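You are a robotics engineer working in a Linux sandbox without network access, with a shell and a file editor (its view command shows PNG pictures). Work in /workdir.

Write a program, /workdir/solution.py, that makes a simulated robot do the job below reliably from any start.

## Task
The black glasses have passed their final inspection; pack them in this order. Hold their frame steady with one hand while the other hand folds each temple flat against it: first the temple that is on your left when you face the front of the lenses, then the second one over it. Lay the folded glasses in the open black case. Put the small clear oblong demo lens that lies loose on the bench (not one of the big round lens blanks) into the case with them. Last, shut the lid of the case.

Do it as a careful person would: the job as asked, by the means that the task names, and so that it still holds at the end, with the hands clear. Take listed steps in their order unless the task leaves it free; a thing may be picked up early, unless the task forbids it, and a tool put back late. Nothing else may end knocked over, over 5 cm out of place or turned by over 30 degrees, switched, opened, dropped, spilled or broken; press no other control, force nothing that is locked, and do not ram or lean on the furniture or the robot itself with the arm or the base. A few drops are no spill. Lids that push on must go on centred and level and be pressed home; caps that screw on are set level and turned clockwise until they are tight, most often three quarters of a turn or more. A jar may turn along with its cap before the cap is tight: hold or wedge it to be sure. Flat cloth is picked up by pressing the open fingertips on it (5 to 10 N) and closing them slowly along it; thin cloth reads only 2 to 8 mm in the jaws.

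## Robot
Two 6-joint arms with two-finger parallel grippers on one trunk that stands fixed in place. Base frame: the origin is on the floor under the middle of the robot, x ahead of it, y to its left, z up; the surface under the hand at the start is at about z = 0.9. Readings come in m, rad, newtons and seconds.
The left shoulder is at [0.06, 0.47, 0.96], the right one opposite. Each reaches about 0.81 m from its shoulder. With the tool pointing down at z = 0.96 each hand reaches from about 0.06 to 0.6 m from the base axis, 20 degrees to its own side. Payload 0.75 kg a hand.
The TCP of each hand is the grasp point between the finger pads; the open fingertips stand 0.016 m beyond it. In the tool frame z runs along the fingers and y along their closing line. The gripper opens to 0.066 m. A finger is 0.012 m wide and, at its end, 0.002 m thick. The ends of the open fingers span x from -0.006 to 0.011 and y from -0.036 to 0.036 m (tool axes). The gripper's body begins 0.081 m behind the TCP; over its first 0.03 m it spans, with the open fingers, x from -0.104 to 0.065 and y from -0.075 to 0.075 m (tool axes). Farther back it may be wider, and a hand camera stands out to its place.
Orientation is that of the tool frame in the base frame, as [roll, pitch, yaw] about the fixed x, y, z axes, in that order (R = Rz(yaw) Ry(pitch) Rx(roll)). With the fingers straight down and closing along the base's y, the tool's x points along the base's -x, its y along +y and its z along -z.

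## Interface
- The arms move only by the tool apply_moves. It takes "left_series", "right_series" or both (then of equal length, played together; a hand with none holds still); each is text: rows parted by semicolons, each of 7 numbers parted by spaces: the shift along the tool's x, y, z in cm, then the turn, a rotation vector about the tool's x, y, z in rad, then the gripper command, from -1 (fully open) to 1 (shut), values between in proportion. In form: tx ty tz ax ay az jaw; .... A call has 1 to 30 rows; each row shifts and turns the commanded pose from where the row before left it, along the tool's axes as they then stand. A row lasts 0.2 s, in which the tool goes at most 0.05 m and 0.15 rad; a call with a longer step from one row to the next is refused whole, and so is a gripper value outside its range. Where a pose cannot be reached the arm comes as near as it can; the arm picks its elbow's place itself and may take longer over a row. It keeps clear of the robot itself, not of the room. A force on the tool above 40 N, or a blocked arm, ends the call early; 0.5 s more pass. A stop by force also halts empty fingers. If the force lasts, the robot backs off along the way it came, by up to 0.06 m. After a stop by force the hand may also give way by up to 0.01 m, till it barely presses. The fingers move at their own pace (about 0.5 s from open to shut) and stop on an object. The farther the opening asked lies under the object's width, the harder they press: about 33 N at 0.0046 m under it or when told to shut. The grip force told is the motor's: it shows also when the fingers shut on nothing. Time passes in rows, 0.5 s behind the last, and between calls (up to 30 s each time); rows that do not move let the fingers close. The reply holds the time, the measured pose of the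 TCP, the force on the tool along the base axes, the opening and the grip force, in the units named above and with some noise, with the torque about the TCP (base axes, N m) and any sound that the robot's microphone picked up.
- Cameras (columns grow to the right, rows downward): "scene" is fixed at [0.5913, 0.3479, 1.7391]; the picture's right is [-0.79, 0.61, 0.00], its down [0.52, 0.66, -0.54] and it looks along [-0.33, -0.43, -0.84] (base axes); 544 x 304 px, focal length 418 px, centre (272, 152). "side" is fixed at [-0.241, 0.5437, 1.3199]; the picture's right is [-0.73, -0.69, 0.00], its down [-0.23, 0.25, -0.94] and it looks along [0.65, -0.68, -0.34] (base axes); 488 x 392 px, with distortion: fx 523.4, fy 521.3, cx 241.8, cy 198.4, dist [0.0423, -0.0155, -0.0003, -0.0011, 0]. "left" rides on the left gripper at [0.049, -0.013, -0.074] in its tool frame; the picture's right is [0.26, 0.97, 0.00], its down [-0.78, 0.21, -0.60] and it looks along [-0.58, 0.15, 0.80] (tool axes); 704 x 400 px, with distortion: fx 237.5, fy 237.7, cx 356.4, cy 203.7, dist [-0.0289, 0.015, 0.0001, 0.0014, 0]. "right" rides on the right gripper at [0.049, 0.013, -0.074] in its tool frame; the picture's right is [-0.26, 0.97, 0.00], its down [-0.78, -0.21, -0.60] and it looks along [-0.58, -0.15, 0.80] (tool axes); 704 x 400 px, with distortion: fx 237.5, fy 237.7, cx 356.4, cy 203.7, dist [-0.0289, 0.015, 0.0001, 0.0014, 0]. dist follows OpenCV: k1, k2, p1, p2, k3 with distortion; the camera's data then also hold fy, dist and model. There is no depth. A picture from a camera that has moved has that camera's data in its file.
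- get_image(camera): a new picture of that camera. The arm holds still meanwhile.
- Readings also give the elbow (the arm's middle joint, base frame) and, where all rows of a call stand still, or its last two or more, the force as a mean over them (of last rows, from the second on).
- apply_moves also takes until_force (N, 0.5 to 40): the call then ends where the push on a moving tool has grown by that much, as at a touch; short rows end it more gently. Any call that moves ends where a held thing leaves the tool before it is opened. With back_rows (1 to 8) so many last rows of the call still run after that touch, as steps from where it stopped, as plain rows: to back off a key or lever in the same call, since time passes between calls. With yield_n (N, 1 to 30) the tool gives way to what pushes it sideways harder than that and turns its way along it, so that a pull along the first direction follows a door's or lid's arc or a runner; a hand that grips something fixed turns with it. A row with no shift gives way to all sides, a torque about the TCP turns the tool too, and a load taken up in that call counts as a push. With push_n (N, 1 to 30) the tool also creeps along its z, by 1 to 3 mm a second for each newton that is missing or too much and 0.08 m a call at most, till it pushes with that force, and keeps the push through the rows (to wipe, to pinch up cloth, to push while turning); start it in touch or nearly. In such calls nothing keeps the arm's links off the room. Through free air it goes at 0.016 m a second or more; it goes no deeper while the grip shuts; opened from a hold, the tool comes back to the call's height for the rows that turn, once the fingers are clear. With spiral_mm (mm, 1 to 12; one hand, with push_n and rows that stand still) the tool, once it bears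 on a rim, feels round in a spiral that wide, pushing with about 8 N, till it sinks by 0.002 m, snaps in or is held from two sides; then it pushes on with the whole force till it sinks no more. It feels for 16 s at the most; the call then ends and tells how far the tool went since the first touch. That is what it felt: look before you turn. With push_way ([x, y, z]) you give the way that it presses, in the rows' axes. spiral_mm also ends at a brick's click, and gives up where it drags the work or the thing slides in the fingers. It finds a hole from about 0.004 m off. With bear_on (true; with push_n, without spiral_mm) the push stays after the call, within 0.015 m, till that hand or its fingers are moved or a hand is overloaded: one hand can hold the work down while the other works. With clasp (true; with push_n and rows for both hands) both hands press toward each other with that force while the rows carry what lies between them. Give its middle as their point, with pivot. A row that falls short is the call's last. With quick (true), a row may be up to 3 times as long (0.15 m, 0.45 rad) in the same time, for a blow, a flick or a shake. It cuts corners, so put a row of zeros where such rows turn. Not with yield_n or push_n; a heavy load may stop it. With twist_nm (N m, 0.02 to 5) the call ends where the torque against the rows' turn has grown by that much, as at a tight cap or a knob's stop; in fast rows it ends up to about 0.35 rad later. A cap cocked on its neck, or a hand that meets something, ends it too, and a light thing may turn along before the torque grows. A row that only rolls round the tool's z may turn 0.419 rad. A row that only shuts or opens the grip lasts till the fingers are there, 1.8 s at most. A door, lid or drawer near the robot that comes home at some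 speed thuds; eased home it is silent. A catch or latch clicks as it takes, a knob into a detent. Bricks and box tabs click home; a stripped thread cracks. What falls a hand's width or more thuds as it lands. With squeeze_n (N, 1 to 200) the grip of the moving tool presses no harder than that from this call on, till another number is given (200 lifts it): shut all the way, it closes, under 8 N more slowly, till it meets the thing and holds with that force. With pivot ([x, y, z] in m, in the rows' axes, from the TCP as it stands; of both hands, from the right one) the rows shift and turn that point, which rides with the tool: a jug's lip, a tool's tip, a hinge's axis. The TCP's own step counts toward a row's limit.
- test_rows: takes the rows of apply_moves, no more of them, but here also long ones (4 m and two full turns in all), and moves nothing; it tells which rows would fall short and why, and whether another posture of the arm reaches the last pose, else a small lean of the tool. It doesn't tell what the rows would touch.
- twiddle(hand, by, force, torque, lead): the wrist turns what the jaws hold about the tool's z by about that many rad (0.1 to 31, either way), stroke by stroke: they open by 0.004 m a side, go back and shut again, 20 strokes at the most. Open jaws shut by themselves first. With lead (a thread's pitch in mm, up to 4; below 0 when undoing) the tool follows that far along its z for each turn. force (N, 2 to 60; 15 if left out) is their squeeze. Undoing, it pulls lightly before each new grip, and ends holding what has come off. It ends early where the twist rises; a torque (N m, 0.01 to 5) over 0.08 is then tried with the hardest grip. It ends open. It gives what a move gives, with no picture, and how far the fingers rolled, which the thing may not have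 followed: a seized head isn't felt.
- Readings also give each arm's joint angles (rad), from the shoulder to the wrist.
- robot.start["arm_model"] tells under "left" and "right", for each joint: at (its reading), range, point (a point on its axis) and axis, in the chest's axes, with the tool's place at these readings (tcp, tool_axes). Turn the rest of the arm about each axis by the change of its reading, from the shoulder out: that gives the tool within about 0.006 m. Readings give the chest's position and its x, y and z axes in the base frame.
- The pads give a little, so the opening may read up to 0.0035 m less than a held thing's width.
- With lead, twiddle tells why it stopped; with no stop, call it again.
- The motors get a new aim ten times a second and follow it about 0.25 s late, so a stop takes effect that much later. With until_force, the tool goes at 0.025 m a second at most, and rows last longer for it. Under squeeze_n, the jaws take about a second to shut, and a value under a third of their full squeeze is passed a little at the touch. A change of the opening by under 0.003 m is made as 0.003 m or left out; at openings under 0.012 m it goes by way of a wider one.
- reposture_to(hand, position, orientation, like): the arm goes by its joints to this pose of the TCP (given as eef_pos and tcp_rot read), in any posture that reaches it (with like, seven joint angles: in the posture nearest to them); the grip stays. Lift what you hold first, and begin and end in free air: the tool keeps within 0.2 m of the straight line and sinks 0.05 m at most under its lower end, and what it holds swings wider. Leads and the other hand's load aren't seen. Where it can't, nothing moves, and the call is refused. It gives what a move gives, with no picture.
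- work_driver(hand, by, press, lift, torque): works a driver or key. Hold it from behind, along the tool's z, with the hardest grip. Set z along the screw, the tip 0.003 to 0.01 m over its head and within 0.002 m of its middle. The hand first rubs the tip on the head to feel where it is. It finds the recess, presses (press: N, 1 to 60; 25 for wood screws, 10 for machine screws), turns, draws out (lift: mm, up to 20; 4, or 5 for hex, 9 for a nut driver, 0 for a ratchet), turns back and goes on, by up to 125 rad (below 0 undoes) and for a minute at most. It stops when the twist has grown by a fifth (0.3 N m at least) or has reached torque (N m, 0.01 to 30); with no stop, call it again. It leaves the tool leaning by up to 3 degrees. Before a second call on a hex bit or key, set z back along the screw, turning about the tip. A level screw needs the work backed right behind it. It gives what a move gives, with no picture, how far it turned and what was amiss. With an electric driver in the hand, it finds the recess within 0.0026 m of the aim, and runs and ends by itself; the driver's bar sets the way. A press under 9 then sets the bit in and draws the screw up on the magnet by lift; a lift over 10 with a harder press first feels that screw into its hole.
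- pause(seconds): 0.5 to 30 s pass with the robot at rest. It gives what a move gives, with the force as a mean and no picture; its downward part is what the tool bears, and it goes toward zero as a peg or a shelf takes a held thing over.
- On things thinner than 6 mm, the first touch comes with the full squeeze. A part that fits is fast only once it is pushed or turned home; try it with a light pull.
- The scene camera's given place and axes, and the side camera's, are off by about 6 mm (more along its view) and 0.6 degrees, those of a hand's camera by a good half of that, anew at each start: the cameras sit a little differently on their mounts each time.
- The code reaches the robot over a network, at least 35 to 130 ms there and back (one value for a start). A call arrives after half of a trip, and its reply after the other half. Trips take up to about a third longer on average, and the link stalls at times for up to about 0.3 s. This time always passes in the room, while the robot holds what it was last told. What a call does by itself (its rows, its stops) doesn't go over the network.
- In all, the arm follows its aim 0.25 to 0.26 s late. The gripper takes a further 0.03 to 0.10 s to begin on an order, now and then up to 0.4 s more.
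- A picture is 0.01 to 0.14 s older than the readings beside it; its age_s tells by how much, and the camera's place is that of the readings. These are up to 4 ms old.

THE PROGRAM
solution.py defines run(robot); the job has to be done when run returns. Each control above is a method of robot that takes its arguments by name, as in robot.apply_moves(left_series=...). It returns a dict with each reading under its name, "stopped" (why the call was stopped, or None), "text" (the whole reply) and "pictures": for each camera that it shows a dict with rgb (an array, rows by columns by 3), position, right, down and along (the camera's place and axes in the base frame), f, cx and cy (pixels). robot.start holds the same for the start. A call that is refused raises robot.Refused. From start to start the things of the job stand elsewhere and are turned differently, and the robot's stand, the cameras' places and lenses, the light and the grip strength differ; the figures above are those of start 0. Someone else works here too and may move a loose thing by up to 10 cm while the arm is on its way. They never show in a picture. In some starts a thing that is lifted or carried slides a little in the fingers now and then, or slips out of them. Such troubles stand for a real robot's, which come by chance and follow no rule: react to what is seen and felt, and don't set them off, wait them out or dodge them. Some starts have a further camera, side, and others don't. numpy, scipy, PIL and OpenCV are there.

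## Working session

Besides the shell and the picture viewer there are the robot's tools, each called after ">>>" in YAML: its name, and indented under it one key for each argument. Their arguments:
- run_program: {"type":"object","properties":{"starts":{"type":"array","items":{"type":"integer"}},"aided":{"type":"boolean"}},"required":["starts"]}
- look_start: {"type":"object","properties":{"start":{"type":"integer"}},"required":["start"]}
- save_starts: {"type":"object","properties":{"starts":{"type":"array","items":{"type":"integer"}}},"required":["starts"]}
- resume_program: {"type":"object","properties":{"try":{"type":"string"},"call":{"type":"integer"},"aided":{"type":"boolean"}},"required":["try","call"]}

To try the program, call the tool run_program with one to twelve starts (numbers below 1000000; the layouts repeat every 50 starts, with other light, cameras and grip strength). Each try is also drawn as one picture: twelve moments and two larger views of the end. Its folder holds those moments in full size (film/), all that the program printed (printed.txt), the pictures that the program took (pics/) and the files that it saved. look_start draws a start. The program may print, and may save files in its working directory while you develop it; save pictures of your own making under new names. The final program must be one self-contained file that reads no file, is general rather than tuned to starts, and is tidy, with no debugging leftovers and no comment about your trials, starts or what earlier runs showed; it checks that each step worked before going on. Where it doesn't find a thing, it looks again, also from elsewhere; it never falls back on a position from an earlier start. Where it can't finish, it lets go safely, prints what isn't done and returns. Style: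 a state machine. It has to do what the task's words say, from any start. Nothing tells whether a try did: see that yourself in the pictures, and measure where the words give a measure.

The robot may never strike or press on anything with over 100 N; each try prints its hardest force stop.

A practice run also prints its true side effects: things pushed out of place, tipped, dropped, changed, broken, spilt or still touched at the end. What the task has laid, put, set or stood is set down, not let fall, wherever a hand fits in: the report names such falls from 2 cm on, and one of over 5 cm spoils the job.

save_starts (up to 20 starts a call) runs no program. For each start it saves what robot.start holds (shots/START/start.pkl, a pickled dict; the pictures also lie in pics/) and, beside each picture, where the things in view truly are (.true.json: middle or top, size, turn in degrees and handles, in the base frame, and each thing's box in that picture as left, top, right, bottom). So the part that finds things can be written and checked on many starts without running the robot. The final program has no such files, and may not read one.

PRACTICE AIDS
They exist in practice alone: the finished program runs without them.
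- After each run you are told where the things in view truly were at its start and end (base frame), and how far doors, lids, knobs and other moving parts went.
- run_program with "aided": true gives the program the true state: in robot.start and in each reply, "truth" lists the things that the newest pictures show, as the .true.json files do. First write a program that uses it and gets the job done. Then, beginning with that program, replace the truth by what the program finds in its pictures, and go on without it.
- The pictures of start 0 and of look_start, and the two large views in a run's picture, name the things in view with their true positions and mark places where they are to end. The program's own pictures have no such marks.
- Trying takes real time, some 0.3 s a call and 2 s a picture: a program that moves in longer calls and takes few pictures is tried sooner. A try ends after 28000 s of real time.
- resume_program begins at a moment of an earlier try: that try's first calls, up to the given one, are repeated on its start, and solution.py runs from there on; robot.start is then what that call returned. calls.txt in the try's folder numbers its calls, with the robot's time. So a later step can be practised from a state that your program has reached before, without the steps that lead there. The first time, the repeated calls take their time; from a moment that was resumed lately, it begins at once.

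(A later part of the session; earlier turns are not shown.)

```bash
cd /workdir/dev && cp -r parts parts_v8 && cat parts/p1* parts/p2* parts/p3*
```

```text
"""Fold a pair of glasses, pack them and a demo lens into their case, and shut the lid.

The arms first survey the bench and calibrate themselves from those pictures. Each thing is
found by fitting its shape to the hand cameras' pictures, and is fitted again from close by
before and after it is handled. The job itself is the state machine at the end of the file.
"""
import collections
import contextlib
import copy
import enum
import itertools

import cv2
import numpy as np
from numpy import radians as rad
from numpy.linalg import norm
from scipy import ndimage
from scipy.interpolate import CubicSpline
from scipy.spatial import cKDTree
from scipy.spatial.transform import Rotation


class Setback(Exception):
    """A step did not work out; the state machine decides how to go on."""


class Blocked(Setback):
    """There is no room for a step, as far as is known."""


# ---------------------------------------------------------------- geometry

UP = np.array([0.0, 0.0, 1.0])
DOWN = np.diag([-1.0, 1.0, -1.0])  # tool axes with the fingers straight down
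MIRROR = np.diag([1.0, -1, 1, 1])  # from the robot's left side to its right


def rx(a):
    c, s = np.cos(a), np.sin(a)
    return np.array([[1, 0, 0], [0, c, -s], [0, s, c]])


def ry(a):
    c, s = np.cos(a), np.sin(a)
    return np.array([[c, 0, s], [0, 1, 0], [-s, 0, c]])


def rz(a):
    c, s = np.cos(a), np.sin(a)
    return np.array([[c, -s, 0], [s, c, 0], [0, 0, 1]])


def turn(vector):
    return cv2.Rodrigues(np.array(vector, float))[0]


def turn_of(axes):
    return Rotation.from_matrix(axes[:3, :3]).as_rotvec()


def frame(axes=np.eye(3), origin=(0, 0, 0)):
    pose = np.eye(4)
    pose[:3, :3], pose[:3, 3] = axes, origin
    return pose


def inverse(pose):
    return frame(pose[:3, :3].T, -pose[:3, :3].T @ pose[:3, 3])


def carry(pose, points):
    """Points given in a frame, in the axes that the frame itself is given in."""
    return np.asarray(points) @ pose[:3, :3].T + pose[:3, 3]


def shifted(pose, by):
    return frame(pose[:3, :3], pose[:3, 3] + by)


def backed(pose, by):
    """A tool pose drawn back along the fingers."""
    return shifted(pose, -by * pose[:3, 2])


def about(axes, point):
    """The turn by these axes round a point."""
    return frame(axes, point - axes @ point)


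def apart(a, b):
    """Distance and angle between two poses."""
    return norm(a[:3, 3] - b[:3, 3]), norm(turn_of(a[:3, :3].T @ b[:3, :3]))


def between(a, b, share):
    """The pose that lies some share of the way from a to b."""
    spin = turn_of(a[:3, :3].T @ b[:3, :3])
    return frame(a[:3, :3] @ turn(spin * share), a[:3, 3] + (b[:3, 3] - a[:3, 3]) * share)


def straight(a, b, step, angle=0.1):
    """Poses on the straight way from a (left out) to b."""
    distance, swing = apart(a, b)
    count = int(max(1, np.ceil(distance / step), np.ceil(swing / angle)))
    return [between(a, b, share) for share in np.arange(1, count + 1) / count]


def unit(vectors):
    return vectors / np.maximum(norm(vectors, axis=-1, keepdims=True), 1e-12)


def wrap(angle):
    return (angle + np.pi) % (2 * np.pi) - np.pi


def heading(pose):
    return np.arctan2(pose[1, 0], pose[0, 0])


def curve(knots, count, closed=False):
    """Evenly spaced points on a smooth curve through knots given in millimetres."""
    knots = np.array(knots + knots[:1] if closed else knots, float) / 1000
    spline = CubicSpline(np.linspace(0, 1, len(knots)), knots,
                         bc_type="periodic" if closed else "natural")
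    dense = spline(np.linspace(0, 1, 400))
    run = np.r_[0, np.cumsum(norm(np.diff(dense, axis=0), axis=1))]
    at = np.linspace(0, run[-1], count, endpoint=not closed)
    return np.column_stack([np.interp(at, run, column) for column in dense.T])


# ---------------------------------------------------------------- the arms

UPPER_ARM, UPPER_BEND, FOREARM, HAND = np.hypot(0.3, 0.06), np.arctan2(0.06, 0.3), 0.3, 0.2
TIP = 0.0163  # the fingertips stand this far beyond the TCP
TIPS = np.array([0.003, 0, TIP])  # the point midway between them
WIDEST = 0.066
# Joint ranges used here: inside the hard limits, and away from a straight elbow or wrist.
LOWEST = np.array([-2.9, -1.6, 0.66, -1.9, 0.33, -2.93])
HIGHEST = np.array([2.9, 1.15, 2.9, 1.9, 2.1, 2.93])
FINGER_BALLS = np.array([[0.002, 0.003, 0.009, 0.007], [0.001, 0.006, -0.002, 0.011],
                         [-0.001, 0.009, -0.017, 0.016], [-0.003, 0.012, -0.035, 0.022],
                         [-0.005, 0.015, -0.056, 0.030]])
BODY_BALLS = np.array(
    [[x, y, -0.091, 0.021] for x in (-0.019, 0.011) for y in np.linspace(-0.06, 0.06, 6)]
    + [[0.05, 0.013, -0.077, 0.014], [0.05, -0.013, -0.077, 0.014], [-0.045, 0, -0.108, 0.02],
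       [-0.076, 0.008, -0.103, 0.029], [-0.076, -0.008, -0.103, 0.029]]
    + [[-0.005, 0, z, 0.035] for z in (-0.125, -0.15, -0.175, -0.2)])
FINGERS = 2 * len(FINGER_BALLS)


class Arm:
    """One arm: its kinematics, its calibration, and where it is and is aimed."""

    def __init__(self, side, start):
        self.side = side
        model = start["arm_model"][side]
        self.shoulder = np.add(start["chest position"], model["point"][1])
        self.signs = np.array([-1.0, 1, 1, -1, 1, -1]) if side == "left" else np.ones(6)
        self.zero = np.zeros(6)  # what the true joint angles have over the read ones
        self.take_readings(start)
        self.aim_here()
        self.opening = WIDEST
        self.told_mount = inverse(self.forward(self.read)) @ camera_pose(start["pictures"][side])
        self.mount = self.told_mount

    def take_readings(self, reply):
        axes = Rotation.from_euler("xyz", reply[self.side + "_tcp_rot"]).as_matrix()
        self.read = self.solve(frame(axes, reply[self.side + "_eef_pos"]),
                               np.delete(reply[self.side + "_joint angles"], 2))
        self.width = reply[self.side + "_gripper_width"]
        self.upthrust = reply[self.side + "_force"][2]

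    def aim_here(self):
        """Note that the command now lies where the arm is."""
        self.aim = self.read.copy()
        self.bias = -self.sag(self.joints)
        self.sense = np.zeros(6)  # the way that each joint last moved

    @property
    def joints(self):
        return self.read + self.zero

    @property
    def pose(self):
        return self.forward(self.joints)

    def chain(self, joints):
        """The elbow's place, the wrist's place and the tool's pose."""
        q = joints * self.signs
        waist = rz(q[0])
        elbow = self.shoulder + (waist @ ry(q[1] + UPPER_BEND))[:, 2] * UPPER_ARM
        axes = waist @ ry(q[1] + q[2])
        wrist = elbow + axes[:, 2] * FOREARM
        axes = axes @ rz(q[3]) @ ry(q[4]) @ rz(q[5])
        return elbow, wrist, frame(axes, wrist + axes[:, 2] * HAND)

    def forward(self, joints):
        return self.chain(joints)[2]

    def solve(self, pose, near=None):
        """Joint angles for a pose; one that is too far off gives a straight elbow."""
        x, y, z = pose[:3, 3] - pose[:3, 2] * HAND - self.shoulder
        out = np.hypot(x, y)
        span = np.hypot(out, z)
        cosine = (UPPER_ARM ** 2 + span ** 2 - FOREARM ** 2) / (2 * UPPER_ARM * span)
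        waist = np.arctan2(y, x)
        upper = np.arctan2(out, z) - np.arccos(min(cosine, 1.0))
        fore = np.arctan2(out - UPPER_ARM * np.sin(upper), z - UPPER_ARM * np.cos(upper))
        w = (rz(waist) @ ry(fore)).T @ pose[:3, :3]
        q = self.signs * [waist, upper - UPPER_BEND, fore - upper + UPPER_BEND,
                          np.arctan2(w[1, 2], w[0, 2]), np.arccos(np.clip(w[2, 2], -1, 1)),
                          np.arctan2(w[2, 1], -w[2, 0])]
        return q if near is None else near + wrap(q - near)

    def trace(self, poses):
        """Joint angles for a run of poses; no joint jumps by a whole turn."""
        return list(np.unwrap([self.solve(pose) for pose in poses], axis=0))

    def in_reach(self, pose):
        """The pose, leant toward the shoulder about the fingertips as far as the reach asks."""
        tips = carry(pose, TIPS)
        axis = unit(np.cross(tips - self.shoulder, UP))
        for angle in rad(np.arange(0, 40, 2)):
            leant = about(turn(axis * angle), tips) @ pose
            if self.solve(leant)[2] > LOWEST[2] + 0.1:
                return leant
        return pose

    def balls(self, joints, width):
        """Balls (x, y, z, radius) that cover the fingers, the hand and the forearm."""
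        elbow, wrist, pose = self.chain(joints)
        finger = FINGER_BALLS + [0, width / 2, 0, 0]
        hand = np.vstack([finger, finger * [1, -1, 1, 1], BODY_BALLS])
        hand[:, :3] = carry(pose, hand[:, :3])
        forearm = [[*(wrist + (elbow - wrist) * t), 0.035] for t in (0.12, 0.25, 0.4, 0.6)]
        return np.vstack([hand, forearm])

    def sag(self, joints):
        """How far the aim has to lead each joint to bear the arm's weight."""
        return rad([0, 0.78 - 3.1 * self.stretch(joints), 0, 0, 0, 0])

    def friction(self, joints):
        """How far the aim has to lead each joint to keep it moving."""
        return rad([0.14, 0.42 + 1.57 * self.stretch(joints), 0.45, 0.26, 0.28, 0.32])

    @staticmethod
    def stretch(joints):
        return UPPER_ARM * np.sin(joints[1] + UPPER_BEND) + FOREARM * np.sin(joints[1] + joints[2])

    def aims_for(self, path):
        """Aims that make the soft joints follow a path of true joint angles."""
        aims, last = [], self.joints
        for joints in path:
            moved = np.abs(joints - last) > 0.0015
            self.sense = np.where(moved, np.sign(joints - last), self.sense)
            last = np.where(moved, joints, last)
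            aims.append(joints - self.zero + self.bias + self.sag(joints)
                        + self.sense * self.friction(joints))
        return aims

    def excess_lag(self):
        """How much farther the joints lag behind their aim than they do in free air."""
        return self.aim - self.read - self.bias - self.sag(self.joints) - self.sense * self.friction(self.joints)

    @property
    def strain(self):
        """How far the hand would move on if nothing held it back."""
        return apart(self.forward(self.joints + self.excess_lag()), self.pose)[0]

    def learn_lag(self):
        self.bias += 0.6 * self.excess_lag()

    def row(self, aim):
        """The text of the row that takes the command on to this aim."""
        step = inverse(self.forward(self.aim)) @ self.forward(aim)
        self.aim = aim
        numbers = [*step[:3, 3] * 100, *turn_of(step), 1 - 2 * self.opening / WIDEST]
        return " ".join(f"{number:.5f}" for number in numbers)

    def swing(self, a, b, step=0.03, angle=0.11):
        """Joint angles from a (left out) to b, all joints moving evenly."""
        distance, swing = apart(self.forward(a), self.forward(b))
        count = int(max(1, np.ceil(distance / step), np.ceil(swing / angle),
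                        np.ceil(np.abs(b - a).max() / (1.4 * angle))))
        return [a + (b - a) * t for t in np.arange(1, count + 1) / count]


def leeway(joints):
    """How far the nearest joint is from the end of its range."""
    return min((joints - LOWEST).min(), (HIGHEST - joints).min())


def gap(balls, others):
    """The least distance between two sets of balls."""
    between = norm(balls[:, None, :3] - others[None, :, :3], axis=2)
    return (between - balls[:, None, 3] - others[None, :, 3]).min()


class Body:
    """The robot: moves its arms and takes pictures."""

    def __init__(self, robot):
        self.robot = robot
        self.left, self.right = Arm("left", robot.start), Arm("right", robot.start)
        self.arms = (self.left, self.right)
        self.clicked = False  # whether a catch has been heard

    def other(self, arm):
        return self.right if arm is self.left else self.left

    def send(self, aims, rest=0, **options):
        """Lead each arm's command through its list of aims, and then hold still for some rows."""
        steps = {arm: [] for arm in aims}
        for arm, targets in aims.items():
            for a, b in zip([arm.aim] + targets, targets):
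                steps[arm] += arm.swing(a, b, 0.046, 0.14)
        count = max(len(row) for row in steps.values()) + rest
        for first in range(0, count, 30):
            numbers = range(first, min(count, first + 30))
            series = {arm.side + "_series": ";".join(arm.row(row[min(k, len(row) - 1)]) for k in numbers)
                      for arm, row in steps.items()}
            reply = self.robot.apply_moves(**series, **options)
            self.clicked |= "heard: click" in reply["text"]
            for arm in self.arms:
                arm.take_readings(reply)
            if reply["stopped"] or any(np.abs(arm.aim - arm.read).max() > 0.12 for arm in aims):
                for arm in aims:
                    arm.aim_here()
                raise Setback(f"a move was cut short: {reply['stopped']}")

    def follow(self, paths, free=True, rest=1):
        """Move arms along paths of true joint angles; free tells that they end in free air."""
        self.send({arm: arm.aims_for(path) for arm, path in paths.items()}, rest)
        if free:
            for arm in paths:
                arm.learn_lag()

    def settle(self, arm, joints, within):
        """Work off what friction has left between the hand and where it should be, unless it touches first."""
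        goal = arm.forward(joints)
        before = None
        for _ in range(5):
            distance, angle = apart(arm.pose, goal)
            if distance + 0.02 * angle < within:
                break
            if distance > 0.009 and before is not None:
                raise Setback(f"the {arm.side} hand is held up")
            if arm.strain > 0.009:
                return
            error = joints - arm.joints
            off = np.abs(error) * [0.5, 0.5, 0.35, 0.2, 0.2, 0.03] > 0.3 * within
            back = off & (np.sign(error) != arm.sense)
            stuck = np.zeros(6) if before is None else np.abs(arm.read - before) < 0.2 * np.abs(error)
            slack = np.sign(error) * arm.friction(joints) * np.where(back, 1.7, 0.15 * stuck)
            arm.sense = np.where(off, np.sign(error), arm.sense)
            before = arm.read
            self.send({arm: [arm.aim + off * (error + slack)]}, rest=1)
        arm.learn_lag()

    def glide(self, arm, poses, step=0.02, within=None, free=True):
        """Take the tool through poses in straight lines."""
        way = []
        for a, b in zip([arm.pose] + poses, poses):
            way += straight(a, b, step, 5 * step)
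        path = arm.trace([arm.pose] + way)[1:]
        if min(leeway(joints) for joints in path) < -0.09:
            raise Setback(f"the {arm.side} arm cannot go that way")
        self.follow({arm: path}, free)
        if within:
            self.settle(arm, path[-1], within)

    def jaws(self, arm, opening, squeeze=200):
        """Open or shut the fingers and wait till they stand."""
        arm.opening = min(opening, WIDEST)
        for _ in range(4):
            before = arm.width
            with contextlib.suppress(Setback):  # a fingertip that catches on the bench stops the call
                self.send({arm: [arm.aim]}, rest=1, squeeze_n=squeeze)
                if min(abs(arm.width - before), abs(arm.width - arm.opening)) < 0.001:
                    break

    def look(self, arm):
        picture = self.robot.get_image(camera=arm.side)["pictures"][arm.side]
        arm.read = arm.solve(camera_pose(picture) @ inverse(arm.told_mount), arm.read)
        return View(picture, arm, self.other(arm))


# ---------------------------------------------------------------- pictures

# Convex parts of a finger, as seen from the hand's camera: x, y beyond its inner tip, z.
FINGER_PARTS = [
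    np.array([[-0.003, 0, TIP], [0.008, 0, TIP], [0.008, 0.002, TIP], [-0.003, 0.002, TIP],
              [-0.028, 0.003, -0.04], [0.019, 0.003, -0.04], [0.019, 0.024, -0.04], [-0.028, 0.024, -0.04]]),
    np.array([[x, y, z] for y in (0.003, 0.027) for x, z in
              ((-0.028, -0.04), (0.018, -0.037), (0.026, -0.046), (0.027, -0.056), (0.018, -0.072),
               (-0.036, -0.072))])]


def camera_pose(picture):
    u, _, v = np.linalg.svd(np.column_stack([picture["right"], picture["down"], picture["along"]]))
    return frame(u @ v, picture["position"])


def sample(image, pixels):
    """Values of a float image at fractional pixels; NaN outside it."""
    flat = pixels.reshape(-1, 2).astype(np.float32)
    padded = np.pad(flat, ((0, 256 - len(flat) % 256), (0, 0))).reshape(-1, 256, 2)
    values = cv2.remap(image, padded, None, cv2.INTER_LINEAR, borderValue=np.nan)
    return values.ravel()[:len(flat)].reshape(pixels.shape[:-1])


def fixed(pixels):
    """Pixels in the fixed-point form that OpenCV draws with shift=3."""
    return np.round(np.clip(pixels, -4000, 4000) * 8).astype(np.int32)


class View:
    """A hand camera's picture, with the pose that it was truly taken from."""

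    def __init__(self, picture, arm, other):
        self.rgb = np.ascontiguousarray(picture["rgb"][..., :3])
        self.focal = np.array([picture["f"], picture.get("fy", picture["f"])])
        self.centre = np.array([picture["cx"], picture["cy"]])
        self.bend = np.array(picture.get("dist", np.zeros(5)), float)
        self.arm, self.read, self.width = arm, arm.read, arm.width
        self.other = (other, other.read, other.width)
        self.place()

    def place(self):
        """Set the pose from the arm's calibration, and mark what the two hands hide."""
        self.tool = self.arm.forward(self.read + self.arm.zero)
        self.pose = self.tool @ self.arm.mount
        hidden = np.zeros(self.rgb.shape[:2], np.uint8)
        for part, side in itertools.product(FINGER_PARTS, (-1, 1)):
            corners = carry(self.tool, (part + [0, self.width / 2, 0]) * [1, side, 1])
            cv2.fillConvexPoly(hidden, cv2.convexHull(fixed(self.project(corners))), 1, shift=3)
        other, read, width = self.other
        balls = other.balls(read + other.zero, width)
        centres = carry(inverse(self.pose), balls[:, :3])
        coarse = np.mgrid[2:hidden.shape[0]:4, 2:hidden.shape[1]:4][::-1]
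        nearest = self.rays(coarse.reshape(2, -1).T) @ centres.T
        struck = ((nearest > 0) & ((centres ** 2).sum(1) - nearest ** 2 < balls[:, 3] ** 2)).any(1)
        hidden |= cv2.resize(struck.reshape(coarse.shape[1:]).astype(np.uint8), hidden.shape[::-1])
        self.hidden = cv2.dilate(hidden, np.ones((5, 5), np.uint8)) > 0
        self.brightness = np.percentile(green(self)[~self.hidden], 80)
        self.layers = {}

    def from_frame(self, pose):
        """The same view, with its place told in another frame."""
        twin = copy.copy(self)
        twin.pose = inverse(pose) @ self.pose
        return twin

    def depth(self, points):
        return (points - self.pose[:3, 3]) @ self.pose[:3, 2]

    def project(self, points, pose=None):
        pose = self.pose if pose is None else pose
        seen = (points - pose[:3, 3]) @ pose[:3, :3]
        flat = seen[..., :2] / np.maximum(seen[..., 2:], 1e-3)
        x, y = flat[..., 0], flat[..., 1]
        r = np.minimum(x * x + y * y, 3.5)
        k1, k2, p1, p2, k3 = self.bend
        gain = 1 + r * (k1 + r * (k2 + r * k3))
        tangential = np.clip([2 * p1 * x * y + p2 * (r + 2 * x * x), p1 * (r + 2 * y * y) + 2 * p2 * x * y], -0.1, 0.1)
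        return np.stack([x * gain + tangential[0], y * gain + tangential[1]], -1) * self.focal + self.centre

    def rays(self, pixels):
        """Unit directions of pixels, in the camera's axes."""
        lens = np.array([[self.focal[0], 0, self.centre[0]], [0, self.focal[1], self.centre[1]], [0, 0, 1]])
        flat = cv2.undistortPoints(np.reshape(pixels, (-1, 1, 2)).astype(float), lens, self.bend)[:, 0]
        return unit(np.column_stack([flat, np.ones(len(flat))]))

    def layer(self, cue):
        """The picture filtered by a cue, NaN where the hands hide it."""
        if cue not in self.layers:
            self.layers[cue] = np.where(self.hidden, np.nan, cue(self)).astype(np.float32)
        return self.layers[cue]

    def sees(self, points):
        return np.isfinite(sample(self.layer(green), self.project(points))) & (self.depth(points) > 0.02)


# ---------------------------------------------------------------- self-calibration

# Spread of the joints' zeros, the camera's place and the camera's turn, for one arm.
CALIBRATION_SPREAD = np.r_[rad([0.9, 0.4, 0.4, 2.5, 2.5, 2.5]), [0.004] * 3, rad([0.4] * 3)]


def features(view):
    grey = cv2.cvtColor(view.rgb, cv2.COLOR_RGB2GRAY)
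    allowed = 1 - cv2.dilate(view.hidden.astype(np.uint8), np.ones((15, 15), np.uint8))
    sift = cv2.SIFT_create(contrastThreshold=0.012, enable_precise_upscale=True)
    points, looks = sift.detectAndCompute((255 * (grey / 255) ** 0.7).astype(np.uint8), allowed)
    if len(points) < 2:
        return np.zeros((0, 3)), np.zeros((0, 128))
    return view.rays([point.pt for point in points]), np.sqrt(looks / looks.sum(1, keepdims=True))


def matches(views):
    """Rows of (view, view, ray, ray) for the features that two views share."""
    found = [features(view) for view in views]
    rows = [np.zeros((0, 8))]
    for (i, (rays_i, looks_i)), (j, (rays_j, looks_j)) in itertools.combinations(enumerate(found), 2):
        if len(rays_i) and len(rays_j):
            unlike = np.sqrt(np.maximum(0, 2 - 2 * looks_i @ looks_j.T))
            best, two = unlike.argmin(1), np.sort(unlike, 1)[:, :2]
            keep = (two[:, 0] < 0.8 * two[:, 1]) & (unlike.argmin(0)[best] == np.arange(len(best)))
            rows.append(np.column_stack([np.tile([i, j], (keep.sum(), 1)), rays_i[keep], rays_j[best[keep]]]))
    return np.vstack(rows)


def fingertips(views):
    """Pixels of the two open fingers' outermost corners: the fingers stay dark in all views."""
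    view = views[0]
    lightest = np.max([v.rgb[..., 1] for v in views], 0).astype(np.float32)
    lightest = cv2.resize(lightest, None, fx=4, fy=4, interpolation=cv2.INTER_LINEAR)
    tips = []
    for side in (-1, 1):
        corner = np.array([0.008, side * (view.width / 2 + 0.0003), TIP])
        u, v = np.round(view.project(corner, view.arm.told_mount) * 4).astype(int)
        left, top = u - 240, max(v - 200, 0)
        patch = lightest[top:v + 320, left:u + 240]
        dark = patch < (np.percentile(patch, 5) + np.percentile(patch, 80)) / 2
        _, labels, stats, _ = cv2.connectedComponentsWithStats(dark.astype(np.uint8))
        rows, columns = np.nonzero(labels == 1 + stats[1:, cv2.CC_STAT_AREA].argmax())
        k = np.argmin(rows + 0.7 * side * columns)
        tips.append((corner, (np.array([columns[k] + left, rows[k] + top]) + 0.5) / 4 - 0.5))
    return tips


def calibrate(arms, views):
    """Find the joints' true zeros and the cameras' true mounts; returns how many matches agree."""
    tips = {arm: [view for view in views if view.arm is arm and view.width > WIDEST - 0.003] for arm in arms}
    tips = {arm: (group[0], fingertips(group)) for arm, group in tips.items()}
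    shared = matches(views)
    pairs = shared[:, :2].astype(int)

    def split(guess):
        return {arm: (part[:6], arm.told_mount @ frame(turn(part[9:]), part[6:9]))
                for arm, part in zip(arms, guess.reshape(2, 12))}

    def misfit(guess):
        parts = split(guess)
        poses = np.array([v.arm.forward(v.read + parts[v.arm][0]) @ parts[v.arm][1] for v in views])
        a = np.einsum("nij,nj->ni", poses[pairs[:, 0], :3, :3], shared[:, 2:5])
        b = np.einsum("nij,nj->ni", poses[pairs[:, 1], :3, :3], shared[:, 5:8])
        base = poses[pairs[:, 1], :3, 3] - poses[pairs[:, 0], :3, 3]
        across_a, across_b = np.cross(base, a), np.cross(base, b)
        skew = (across_a * b).sum(1) / np.sqrt((across_a ** 2 + across_b ** 2).sum(1) + 1e-12)
        off = [view.project(corner, parts[arm][1]) - pixel
               for arm, (view, corners) in tips.items() for corner, pixel in corners]
        return np.concatenate([skew * views[0].focal[0], *off])

    guess, spread = np.zeros(24), np.tile(CALIBRATION_SPREAD, 2)
    for scale in (14, 10, 7, 5, 3.5, 2.5, 1.7, 1.2, 0.9, 0.7, 0.6, 0.6, 0.6):
        error = misfit(guess)
        slopes = np.array([(misfit(guess + 1e-5 * axis) - error) / 1e-5 for axis in np.eye(24)])
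        weight = 1 / (1.5 * scale * (1 + (error / scale) ** 2)) ** 2
        weight[len(pairs):] = 1 / 0.6 ** 2
        guess -= np.linalg.solve((slopes * weight) @ slopes.T + np.diag(spread ** -2),
                                 (slopes * weight) @ error + guess / spread ** 2)
    for arm, (zero, mount) in split(guess).items():
        arm.zero, arm.mount = zero, mount
    for view in views:
        view.place()
    return int((np.abs(misfit(guess)[:len(pairs)]) < 1).sum())


def green(view):
    return view.rgb[..., 1]
```

```bash
cd /workdir/dev && cat parts/p4* parts/p5*
```

```text
# ---------------------------------------------------------------- the bench and what stands on it

BENCH = 0.9


def yellowness(view):
    rgb = cv2.GaussianBlur(view.rgb.astype(np.float32), (0, 0), 1.5) + 4
    return np.log(rgb[..., 0] / rgb[..., 2])


def floor_plan(xs, ys, z):
    """A grid of points at one height."""
    return np.stack(np.meshgrid(xs, ys, [z], indexing="ij"), -1)[:, :, 0]


def ground_gap(points, things):
    """How far each point is from the nearest of some things, seen from above."""
    outlines = np.vstack([np.full((1, 3), 9.0)] + [thing.points() for thing in things])
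    return cKDTree(outlines[:, :2]).query(points[..., :2])[0]


class Room:
    """A height map: space is free where a camera has looked through it at the bare bench."""

    CELL, TALL = 0.01, 0.32
    MARGIN = 0.012  # how far the hands stay from what is on the map, as long as that leaves them a way
    XS, YS = np.arange(0.05, 0.85, CELL), np.arange(-0.7, 0.7, CELL)

    def __init__(self, views):
        self.plan = floor_plan(self.XS, self.YS, BENCH)
        work = self.plan[(np.abs(self.plan[..., 0] - 0.38) < 0.12) & (np.abs(self.plan[..., 1]) < 0.4)]
        self.shade = {}
        for arm in {view.arm for view in views}:
            seen = np.hstack([[sample(view.layer(cue), view.project(work)) for cue in (yellowness, green)]
                              for view in views if view.arm is arm])
            seen = seen[:, seen[1] > 0.6 * np.nanpercentile(seen[1], 80)]
            self.shade[arm] = np.percentile(seen[0], 60), np.median(seen[1])
        self.margin = self.MARGIN
        self.carved = np.full(self.plan.shape[:2], self.TALL)
        self.carve(views)
        self.edge = self.XS[np.argmax((self.carved[:, np.abs(self.YS) < 0.25] == 0).mean(1) > 0.5)]
        self.leave_out([])

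    def carve(self, views):
        for view, z in itertools.product(views, np.arange(0, self.TALL, self.CELL)):
            higher = self.carved > z
            points = self.plan[higher] + z * UP
            free = (sample(view.layer(self.bare), view.project(points)) > 0.99) & (view.depth(points) > 0.02)
            self.carved[higher] = np.where(free, z, self.carved[higher])

    def bare(self, view):
        """1 where the picture shows the bench itself."""
        yellow, light = self.shade[view.arm]
        like = (np.abs(yellowness(view) - yellow - 0.01) < 0.075) & (green(view) > 0.4 * light)
        return cv2.erode(like.astype(np.uint8), np.ones((5, 5), np.uint8))

    def bare_share(self, view, points):
        """The share of these points at which a view shows the bench instead."""
        shown = sample(view.layer(self.bare), view.project(points[view.sees(points)]))
        return shown.sum() / (len(shown) + 1)

    def leave_out(self, things):
        """Take things whose shape is known off the map, and work out the distances to the rest."""
        for thing in things:
            off = ground_gap(self.plan, [thing])
            under = ndimage.binary_fill_holes(off < 0.01)
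            self.carved[under | (off < 0.025) & (self.carved < 0.13)] = 0
        self.height = ndimage.grey_closing(ndimage.grey_opening(self.carved, 2), 3)
        self.height[self.XS < self.edge + 0.05] = 0
        solid = self.height[..., None] > np.arange(0.015, 0.45, self.CELL)
        self.distance = ndimage.distance_transform_edt(~solid, self.CELL)

    def clearance(self, balls):
        """How far each ball is from what stands on the bench, beyond the margin."""
        cells = (balls[:, :3] - [self.XS[0], self.YS[0], BENCH + 0.015]) / self.CELL
        return ndimage.map_coordinates(self.distance, cells.T, order=1, mode="nearest") - balls[:, 3] - self.margin

    def bears(self, points):
        """Whether there is empty bench under all these points."""
        i, j = np.round((points[:, :2] - [self.XS[0], self.YS[0]]) / self.CELL).astype(int).T
        return points[:, 0].min() > self.edge + 0.025 and self.height[i, j].max() < 0.015


# ---------------------------------------------------------------- the things, and fitting them to pictures

class Thing:
    """A known shape with a pose and hinge angles. In the pictures, its cue is lower than around it."""

    PEAKS = 1  # how many times the usual number of likely places a search tries

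    def __init__(self, pose, angles=()):
        self.pose, self.angles = pose, np.array(angles, float)
        self.support, self.probes = 0.0, 0

    @property
    def merit(self):
        return (self.support - 0.2) * self.probes

    @property
    def seen(self):
        return self.support > self.CONVINCING and self.probes > 30

    @property
    def glimpsed(self):
        return self.support > 0.6 * self.CONVINCING and self.probes > 30

    @property
    def ready(self):
        """Whether it can go into the case as it is."""
        return True

    def points(self):
        return carry(self.pose, self.shape())

    def middle(self):
        return self.points().mean(0)

    def off(self, other):
        """How far this outline lies from another one."""
        return np.percentile(cKDTree(other.points()).query(self.points())[0], 90)

    def shapes(self, any_way=False):
        """The ways that it is likely to lie on the bench, or else all that it can."""
        return [self.lying(np.eye(3), BENCH)]

    def perches(self):
        """The ways that it can lie once it has fallen into or onto the case."""
        return [self.lying(rx(tilt), BENCH + rise) for tilt, rise in itertools.product(self.TILTS, self.RISES)]

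    def wires(self):
        """The points that show as lines."""
        return self.points()

    @classmethod
    def lines(cls, view):
        """How much each pixel looks like a line of this thing."""
        cue = cv2.GaussianBlur(cls.cue(view).astype(np.float32), (0, 0), 0.7)
        dip = cv2.morphologyEx(cue, cv2.MORPH_BLACKHAT, np.ones((cls.LINE, cls.LINE), np.uint8))
        return cls.strength(dip, cue + dip)

    @classmethod
    def strength(cls, step, around):
        """From 0 to 1: how clear an edge a step in the cue makes; less will do in the shade."""
        return np.minimum(step / np.minimum(cls.CONTRAST, 0.3 * np.abs(around) + 5), 1)

    def changed(self, by):
        """A copy that is shifted, turned about its middle and bent at its hinges."""
        pose = frame(turn(by[3:6]) @ self.pose[:3, :3], self.pose[:3, 3] + by[:3])
        return type(self)(pose, self.angles + by[6:])

    def placed(self, pose):
        return type(self)(pose, self.angles)

    def bent(self, angles):
        return type(self)(self.pose, angles)

    def lying(self, axes, level):
        """A copy with these axes that rests on a surface, over the origin."""
        lowest = (self.shape() @ axes[2]).min() - self.SKIN
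        return self.placed(frame(axes, [0, 0, level - lowest]))

    def wire_edges(self, view, pixels, strands, girth):
        """Both edges of thin parts: point numbers, outward normals, half widths in pixels."""
        index = np.concatenate(strands)
        along = unit(np.vstack([np.gradient(pixels[strand], axis=0) for strand in strands]))
        normal = along[:, ::-1] * [1, -1]
        across = normal @ view.pose[:3, :2].T @ self.pose[:3, :3]
        half = norm(across * girth, axis=1) * view.focal[0] / np.maximum(view.depth(self.points()[index]), 0.02)
        return np.tile(index, 2), np.vstack([normal, -normal]), np.tile(half, 2)

    def feel(self, view, shifts):
        """For the shape's edges in view: how well the picture shows an edge at each sideways shift."""
        points = self.points()
        pixels = view.project(points)
        index, normal, half = self.edges(view, pixels)
        seen = view.sees(points[index])
        index, normal, half = index[seen], normal[seen], half[seen, None]

        def profile(offset):
            at = pixels[index, None] + normal[:, None] * (shifts + offset)[..., None]
            return sample(view.layer(self.cue), at)

        inner = np.where(half > 0, np.maximum(half - 1.3, 0), -1.3)
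        around = profile(half + 1.3)
        step = np.maximum(np.nan_to_num(around - profile(inner)), 0)
        crest = (step / (ndimage.maximum_filter1d(step, 9, axis=1) + 1e-6)) ** 4
        return index, normal, self.strength(step, np.nan_to_num(around)) ** 2 * crest

    def settle(self, views, spread, tries):
        """The best of several fits, begun from poses scattered within the spread."""
        scatter = np.random.default_rng(0).normal(size=(tries, len(spread))) * np.sign(np.arange(tries))[:, None]
        return best(self.changed(by * spread).fit(views, spread, 10) for by in scatter)

    def turned(self, angle):
        """Of a held thing: a copy that has turned about the fingers' closing line."""
        return self.placed(frame(ry(angle)) @ self.pose)

    def slid(self, view, spread):
        """Of a held thing: the best fit, however it may have turned in the fingers."""
        return best(self.turned(angle).fit([view], spread, 20) for angle in self.SLIDES)

    def weighed(self, views):
        """The best of this fit and of those that it could be mistaken for."""
        return self

    def judge(self, views):
        """Count the edges that are in view, and the share that the pictures bear out beyond chance."""
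        edges = np.vstack([self.feel(view, np.arange(-8, 8.1, 0.5))[2] for view in views])
        inside, on, outside = (edges[:, first:first + 7].max(1).sum() for first in (2, 13, 24))
        self.support, self.probes = (on - min(inside, outside)) / (len(edges) + 5), len(edges)
        return self

    def fit(self, views, spread, reach=14):
        """The thing moved, within a spread for each freedom, until its edges lie on those pictured."""
        spread = np.array(spread, float)
        by = np.zeros(len(spread))
        for span in (reach, max(reach / 2, 5), 4):
            shifts = np.arange(-span, span + 0.1, 0.5)
            now = self.changed(by)
            nudged = np.array([self.changed(by + nudge).points() for nudge in np.diag(spread * 0.01)])
            slopes, edges = [], []
            for view in views:
                index, normal, edge = now.feel(view, shifts)
                moved = view.project(nudged[:, index]) - view.project(now.points()[index])
                slopes.append((moved * normal).sum(2).T / 0.01)
                edges.append(edge)
            slopes, edges = np.vstack(slopes), np.vstack(edges)
            step = np.zeros(len(spread))
            for blur in np.geomspace(span / 2, span / 6, 14):
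                pull = edges * np.exp(-0.5 * ((shifts - (slopes @ step)[:, None]) / blur) ** 2)
                total = pull.sum(1) + 1e-9
                weighted = slopes.T * (total / (total + 0.6) / (1.5 + 0.5 * blur ** 2))
                step = np.linalg.solve(weighted @ slopes + np.eye(len(spread)),
                                       weighted @ (pull @ shifts / total) - by / spread)
            by = by + step * spread
        return self.changed(by).judge(views)


def mirrored(points):
    return points * [-1, 1, 1]


class Glasses(Thing):
    """x runs along the front, y toward the temples' ends, z away from the brow line."""

    NAME, CONTRAST, LINE, CONVINCING, SKIN = "glasses", 40, 17, 0.42, 0.002
    RESTING = [0.006, 0.006, 0.003, 0.02, 0.02, 0.08, 0.01, 0.01]
    PACKED = [0.005, 0.005, 0.003, 0.06, 0.06, 0.08, 0.003, 0.003]
    HELD = [0.0004, 0.001, 0.0004, 0.015, 0.005, 0.015, 0.02, 0.02]  # these four in the tool's axes
    SLID = [0.004, 0.001, 0.005, 0.015, 0.08, 0.015, 0.01, 0.01]
    SHIFTED = [0.003, 0.001, 0.003, 0.015, 0.005, 0.015, 0.01, 0.01]
    SIGHTED = [0.005, 0.005, 0.005, 0.02, 0.08, 0.02, 0.02, 0.02]
    FIRM, SLIDES, DOUBT = (HELD, SHIFTED), rad(np.arange(-64, 65, 8)), 1.8  # the holding hand sees it edge-on
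    TILTS, RISES = rad([0, 30, -30, 60, -60, 90, -90, 180]), (0.004, 0.02)
    AS_FOUND, FOLDED = [0, 0], rad([89, 85])  # the second temple comes to rest on the first
    RIM = curve([[9.7, -10.6], [12.2, 1.4], [15.8, 12.4], [25.4, 17.0], [39.4, 16.7], [55.5, 15.5],
                 [62.7, 6.9], [65.4, -5.8], [64.0, -14.2], [49.6, -16.5], [35.2, -15.9], [18.5, -15.6]], 32, True)
    RIM = np.column_stack([RIM[:, 0], 1.642 * RIM[:, 0] ** 2 + 0.0135 * RIM[:, 1] - 0.0066, RIM[:, 1]])
    BRIDGE = np.array([[x, -0.0065, -0.0122] for x in (-0.004, 0, 0.004)])
    TEMPLE = curve([[70.0, 5.9, -12.4], [71.4, 30.4, -12.9], [72.4, 54.5, -13.5], [72.3, 81.1, -14.2],
                    [70.0, 103.5, -13.8], [68.0, 115.3, -9.9], [65.3, 130.1, -2.4], [62.7, 143.1, 5.2]], 24)
    HINGE = np.array([0.067, 0.0055, -0.013])
    STRANDS = np.split(np.arange(115), [32, 64, 67, 91])
    LINKS = np.concatenate([strand[:-1] for strand in STRANDS])
    GIRTH = np.array([[2.45, 2.4, 2.45]] * 64 + [[5.5, 2.4, 5.5]] * 3
                     + 2 * [[2.4, 2.4, height] for height in (5.2, 4.0, 3.5) for _ in range(8)]) / 1000

    @staticmethod
    def cue(view):
        return 2.0 * view.rgb[..., 1] - view.rgb[..., 0]

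    @property
    def ready(self):
        return self.folded(0) and self.folded(1)

    def folded(self, temple):
        return self.angles[temple] > self.FOLDED[temple] - rad(5)

    def swung(self, temple, angle):
        return self.bent(np.where(np.arange(2) == temple, angle, self.angles))

    def darkness(self, view):
        """For each point: how clearly its wire stands out from both sides; NaN where that is not in view."""
        points = self.points()
        pixels = view.project(points)
        index, normal, half = self.edges(view, pixels)

        def mean(offsets):
            return sample(view.layer(self.cue), pixels[index, None] + normal[:, None] * offsets[..., None]).mean(1)

        inside, beside = mean(half[:, None] * np.linspace(-0.6, 0.6, 5)), mean(1.3 * half[:, None] + [2, 3, 4])
        sides = np.where(view.sees(points[index]), self.strength(np.maximum(beside - inside, 0), beside), np.nan)
        least = np.full(len(points), np.nan)
        np.fmin.at(least, index, sides)
        return least

    def temple_shown(self, view, temple):
        """The angle of a temple that a view bears out best; 0 where it does not show the temple."""
        shifts, strand = np.arange(-4, 4.1, 0.5), self.STRANDS[3 + temple]

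        def gain(angle):
            swung = self.swung(temple, angle)
            index, _, edges = swung.feel(view, shifts)
            sharp = (edges * np.exp(-0.5 * (shifts / 2.5) ** 2)).max(1)[np.isin(index, strand)]
            return (sharp - 0.3).sum() / 2 + np.nansum(swung.darkness(view)[strand] - 0.3)

        angle = max(np.arange(0, self.FOLDED[temple] + 0.005, rad(0.5)), key=gain)
        return angle if gain(angle) > 2.5 else 0.0

    def shape(self):
        first, second = (carry(about(rz(angle), self.HINGE), self.TEMPLE) for angle in self.angles)
        return np.vstack([mirrored(self.RIM), self.RIM, self.BRIDGE, mirrored(first), second])

    def edges(self, view, pixels):
        """The edges of the wires, where they do not run into one another."""
        index, normal, half = self.wire_edges(view, pixels, self.STRANDS, self.GIRTH)
        beside = pixels[index] + normal * (half[:, None] + 2)
        first, run = pixels[self.LINKS], pixels[self.LINKS + 1] - pixels[self.LINKS]
        along = np.clip(((beside[:, None] - first) * run).sum(2) / ((run ** 2).sum(1) + 1e-9), 0, 1)
        free = (norm(beside[:, None] - first - along[..., None] * run, axis=2) > half[self.LINKS] + 0.5).all(1)
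        return index[free], normal[free], half[free]


class Lens(Thing):
    """The demo lens; only its pale edge shows. x runs along it."""

    NAME, CONTRAST, LINE, CONVINCING, SKIN = "demo lens", 12, 7, 0.37, 0.0025
    RESTING = [0.005, 0.005, 0.002, 0.015, 0.015, 0.15]
    PACKED = [0.006, 0.006, 0.005, 0.3, 0.3, 0.2]
    FIRM = [[0.0002, 0.0002, 0.0002, 0.01, 0.01, 0.01]]
    SLID = [0.006, 0.002, 0.003, 0.1, 0.3, 0.2]
    SLIDES, DOUBT, PEAKS = [0.0], 1.15, 4
    TILTS, RISES = rad([0, 25]), (0.004, 0.014, 0.024, 0.034)
    AS_FOUND = []
    HALF = [[25.3, 0, 0], [24.3, 9.1, 0], [13.6, 15.3, 0], [0, 15.7, 0], [-13.6, 15.3, 0], [-24.3, 9.1, 0]]
    EDGE = curve(HALF + [[-x, -y, z] for x, y, z in HALF], 40, True)

    @staticmethod
    def cue(view):
        return view.rgb[..., 0] - 2.0 * view.rgb[..., 2]

    def shape(self):
        return self.EDGE

    def edges(self, view, pixels):
        """None where it is seen edge-on, for then any straight line would pass for it."""
        facing = abs(self.pose[:3, 2] @ unit(view.pose[:3, 3] - self.pose[:3, 3])) > 0.2
        return [column[:None if facing else 0]
                for column in self.wire_edges(view, pixels, [np.arange(len(self.EDGE))], 0.0007)]


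class Case(Thing):
    """Two shells. x runs along them, y toward the hinge; the origin is halfway up the lower one."""

    NAME, CONTRAST, LINE, CONVINCING, SKIN = "case", 30, 17, 0.4, 0.0
    RESTING = [0.006, 0.006, 0.003, 0.015, 0.015, 0.08, 0.04]
    HALF = [[24.4, -34.5], [45.7, -35.7], [64.4, -32.4], [79.5, -23.5], [85, -11.1], [85.5, 1], [83.7, 12.9],
            [75, 24], [59.4, 30.9], [40.4, 33.8]]
    RIM = curve([[0, -32.6]] + HALF + [[0, 34.6]] + [[-x, y] for x, y in HALF[::-1]], 56, True)
    FLAP = (RIM[:, 1] > 0) & (np.abs(RIM[:, 0]) < 0.042)  # the lining covers the rim at the hinge
    HINGE = np.array([0, 0.038, 0.015])
    FLOOR, OPEN = -0.012, rad(138)
    AS_FOUND = [OPEN]
    PUSHED = [0.01, 0.01, 0.0005, 0.005, 0.005, 0.12, 0.06]
    # Rings of each shell: height from the rim, and the share of the rim's length and width.
    BASE = [(0, 1, 1), (-0.005, 1.01, 1.03), (-0.016, 1.005, 0.99), (-0.026, 0.945, 0.9), (-0.03, 0.85, 0.6)]
    LID = [(0, 1, 1.01), (0.0065, 1, 1.01), (0.014, 0.96, 0.94), (0.017, 0.82, 0.66), (0.0185, 0.5, 0.3)]
    TOP = floor_plan(np.linspace(-0.055, 0.055, 9), np.linspace(-0.016, 0.016, 5), 0.033).reshape(-1, 3)
    cue = staticmethod(green)

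    def shell(self, rings):
        return np.vstack([np.column_stack([self.RIM * [x, y], np.full(len(self.RIM), self.HINGE[2] + z)])
                          for z, x, y in rings])

    def shape(self):
        return np.vstack([self.shell(self.BASE), carry(about(rx(-self.angles[0]), self.HINGE), self.shell(self.LID))])

    def shapes(self, any_way=False):
        tipped = self.bent([self.OPEN]).lying(rx(self.OPEN - np.pi), BENCH)
        angles = np.linspace(0, self.OPEN, 7) if any_way else self.angles
        return [self.bent([angle]).lying(np.eye(3), BENCH) for angle in angles] + [tipped]

    def judge(self, views):
        """A lid that is down hides the grey lining, so its top has to show black in every view."""
        super().judge(views)
        if self.angles[0] < rad(25):
            top = carry(self.pose @ about(rx(-self.angles[0]), self.HINGE), self.TOP)
            for view in views:
                shades = sample(view.layer(green), view.project(top[view.sees(top)]))
                if len(shades) > 20 and np.percentile(shades, 65) > 0.39 * view.brightness:
                    self.support = 0.0
        return self

    def weighed(self, views):
        """The lower shell looks alike from both ends, and by itself it looks like a shut case."""
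        ways = [best(Case(self.pose @ frame(rz(spin)), [angle]).judge(views) for angle in angles)
                for spin, angles in itertools.product((0, np.pi), np.linspace(0, self.OPEN, 48).reshape(4, -1))]
        return best([self] + [way.fit(views, self.RESTING, reach) for way in ways for reach in (8, 14)])

    @property
    def tipped(self):
        return self.pose[2, 2] < np.cos(rad(15))

    def standing(self, angle, shift=0.0):
        """The case rolled onto its bottom and shifted along its y, with the lid at an angle."""
        heel = np.array([0, 0.028, self.FLOOR])
        stood = self.bent([0.0]).lying(rz(heading(self.pose)), self.points()[:, 2].min()).pose
        by = carry(self.pose, heel) - carry(stood, heel - [0, shift, 0])
        return Case(shifted(stood, by * [1, 1, 0]), [angle])

    def lid_frames(self, goal, count):
        """The frames of the lid on its way to where it is on another case."""
        return [between(self.pose, goal.pose, share) @ about(rx(-angle), self.HINGE) for share, angle in
                zip(np.linspace(0, 1, count), np.linspace(self.angles[0], goal.angles[0], count))]

    def holds(self, thing):
        """Whether a thing lies within the lower shell, low enough for the lid to shut."""
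        inside = carry(inverse(self.pose), thing.points())
        rim = self.RIM.astype(np.float32)
        out = max(-cv2.pointPolygonTest(rim, (x, y), True) for x, y, _ in inside)
        return out < 0.004 and inside[:, 2].max() < self.HINGE[2] + 0.017

    def wires(self):
        return self.points().reshape(2, -1, 3)[:, :len(self.RIM)].reshape(-1, 3)

    def edges(self, view, pixels):
        """The outline of the two shells, and the inner edge of each rim that the camera looks into."""
        points = self.points()
        shells = np.split(np.arange(len(points)), 2)
        rims = [shell[:len(self.RIM)] for shell in shells]
        shells = [shell[view.depth(points[shell]) > 0.02] for shell in shells]
        found = [(np.zeros(0, int), np.zeros((0, 2)), np.zeros(0))]
        if min(map(len, shells)) < 60:
            return found[0]
        hulls = [shell[cv2.convexHull(pixels[shell].astype(np.float32), returnPoints=False)[:, 0]] for shell in shells]
        for own, other, rim, shell in zip(hulls, hulls[::-1], rims, shells):
            def outward(loop):
                normal = unit(np.roll(pixels[loop], -1, 0) - np.roll(pixels[loop], 1, 0))[:, ::-1] * [1, -1]
                return normal * np.sign((normal * (pixels[loop] - pixels[loop].mean(0))).sum())

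            def beyond(loop):
                cover = pixels[other].astype(np.float32)
                return np.array([-cv2.pointPolygonTest(cover, tuple(p), True) for p in pixels[loop]])

            shown = beyond(own) > 0
            found.append((own[shown], outward(own)[shown], np.zeros(shown.sum())))
            middle = points[rim].mean(0)
            if unit(middle - points[shell].mean(0)) @ unit(view.pose[:3, 3] - middle) > 0.35:
                half = 0.0012 * view.focal[0] / np.maximum(view.depth(points[rim]), 0.02)
                shown = (beyond(rim) > 2) & ~self.FLAP
                found.append((rim[shown], -outward(rim)[shown], half[shown]))
        return [np.concatenate(column) for column in zip(*found)]


def best(things):
    return max(things, key=lambda thing: thing.merit)


def search(shapes, views, middle, reach, count=5, spread=None, others=(), inside=None):
    """The best fit of these shapes, which stand over the origin, within reach of a place.

    It lies off the other things, and inside a case if one is given.
    """
    cell, rung = 0.003, 0.004
    xs, ys = (np.arange(at - far, at + far, cell) for at, far in zip(middle, np.broadcast_to(reach, 2)))
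    rim = int(0.17 / cell)
    slices, peaks = {}, []

    def evidence(height):
        if height not in slices:
            plan = floor_plan(xs[0] + cell * np.arange(-rim, len(xs) + rim),
                              ys[0] + cell * np.arange(-rim, len(ys) + rim), height * rung)
            seen = np.array([np.where(view.depth(plan) > 0.02,
                                      sample(view.layer(shapes[0].lines), view.project(plan)), np.nan)
                             for view in views])
            mean = (np.nansum(seen, 0) / (np.isfinite(seen).sum(0) + 1)).astype(np.float32)
            slices[height] = cv2.GaussianBlur(mean, (0, 0), 0.7) - cv2.GaussianBlur(mean, (0, 0), 3)
        return slices[height]

    yaws = np.arange(72) * np.pi / 36
    taken = ground_gap(floor_plan(xs, ys, BENCH), others) < 0.01
    for shape in shapes:
        score = np.zeros((len(yaws), len(xs), len(ys)), np.float32)
        for layer, yaw in zip(score, yaws):
            cells = np.round(shape.wires() @ rz(yaw).T / [cell, cell, rung]).astype(int) + [rim, rim, 0]
            for i, j, height in cells:
                layer += evidence(height)[i:i + len(xs), j:j + len(ys)]
        score -= 1000 * taken
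        tops = np.argwhere(score == ndimage.maximum_filter(score, 7, mode=("wrap", "nearest", "nearest")))
        for k, i, j in tops[np.argsort(-score[tuple(tops.T)])[:count * shape.PEAKS]]:
            peaks.append(shape.placed(frame(rz(yaws[k]), [xs[i], ys[j], 0]) @ shape.pose))

    def rank(fit):
        thing, height = fit
        if thing.probes <= 30 or inside and not inside.holds(thing):
            return -np.inf
        resting = np.exp(-((thing.pose[2, 3] - height) / 0.018) ** 2)
        return (thing.support * resting - thing.CONVINCING) * np.sqrt(thing.probes)

    fits = [(thing.fit(views, spread or thing.RESTING, 8), thing.pose[2, 3]) for thing in peaks]
    return max(fits, key=rank)[0].weighed(views)
```

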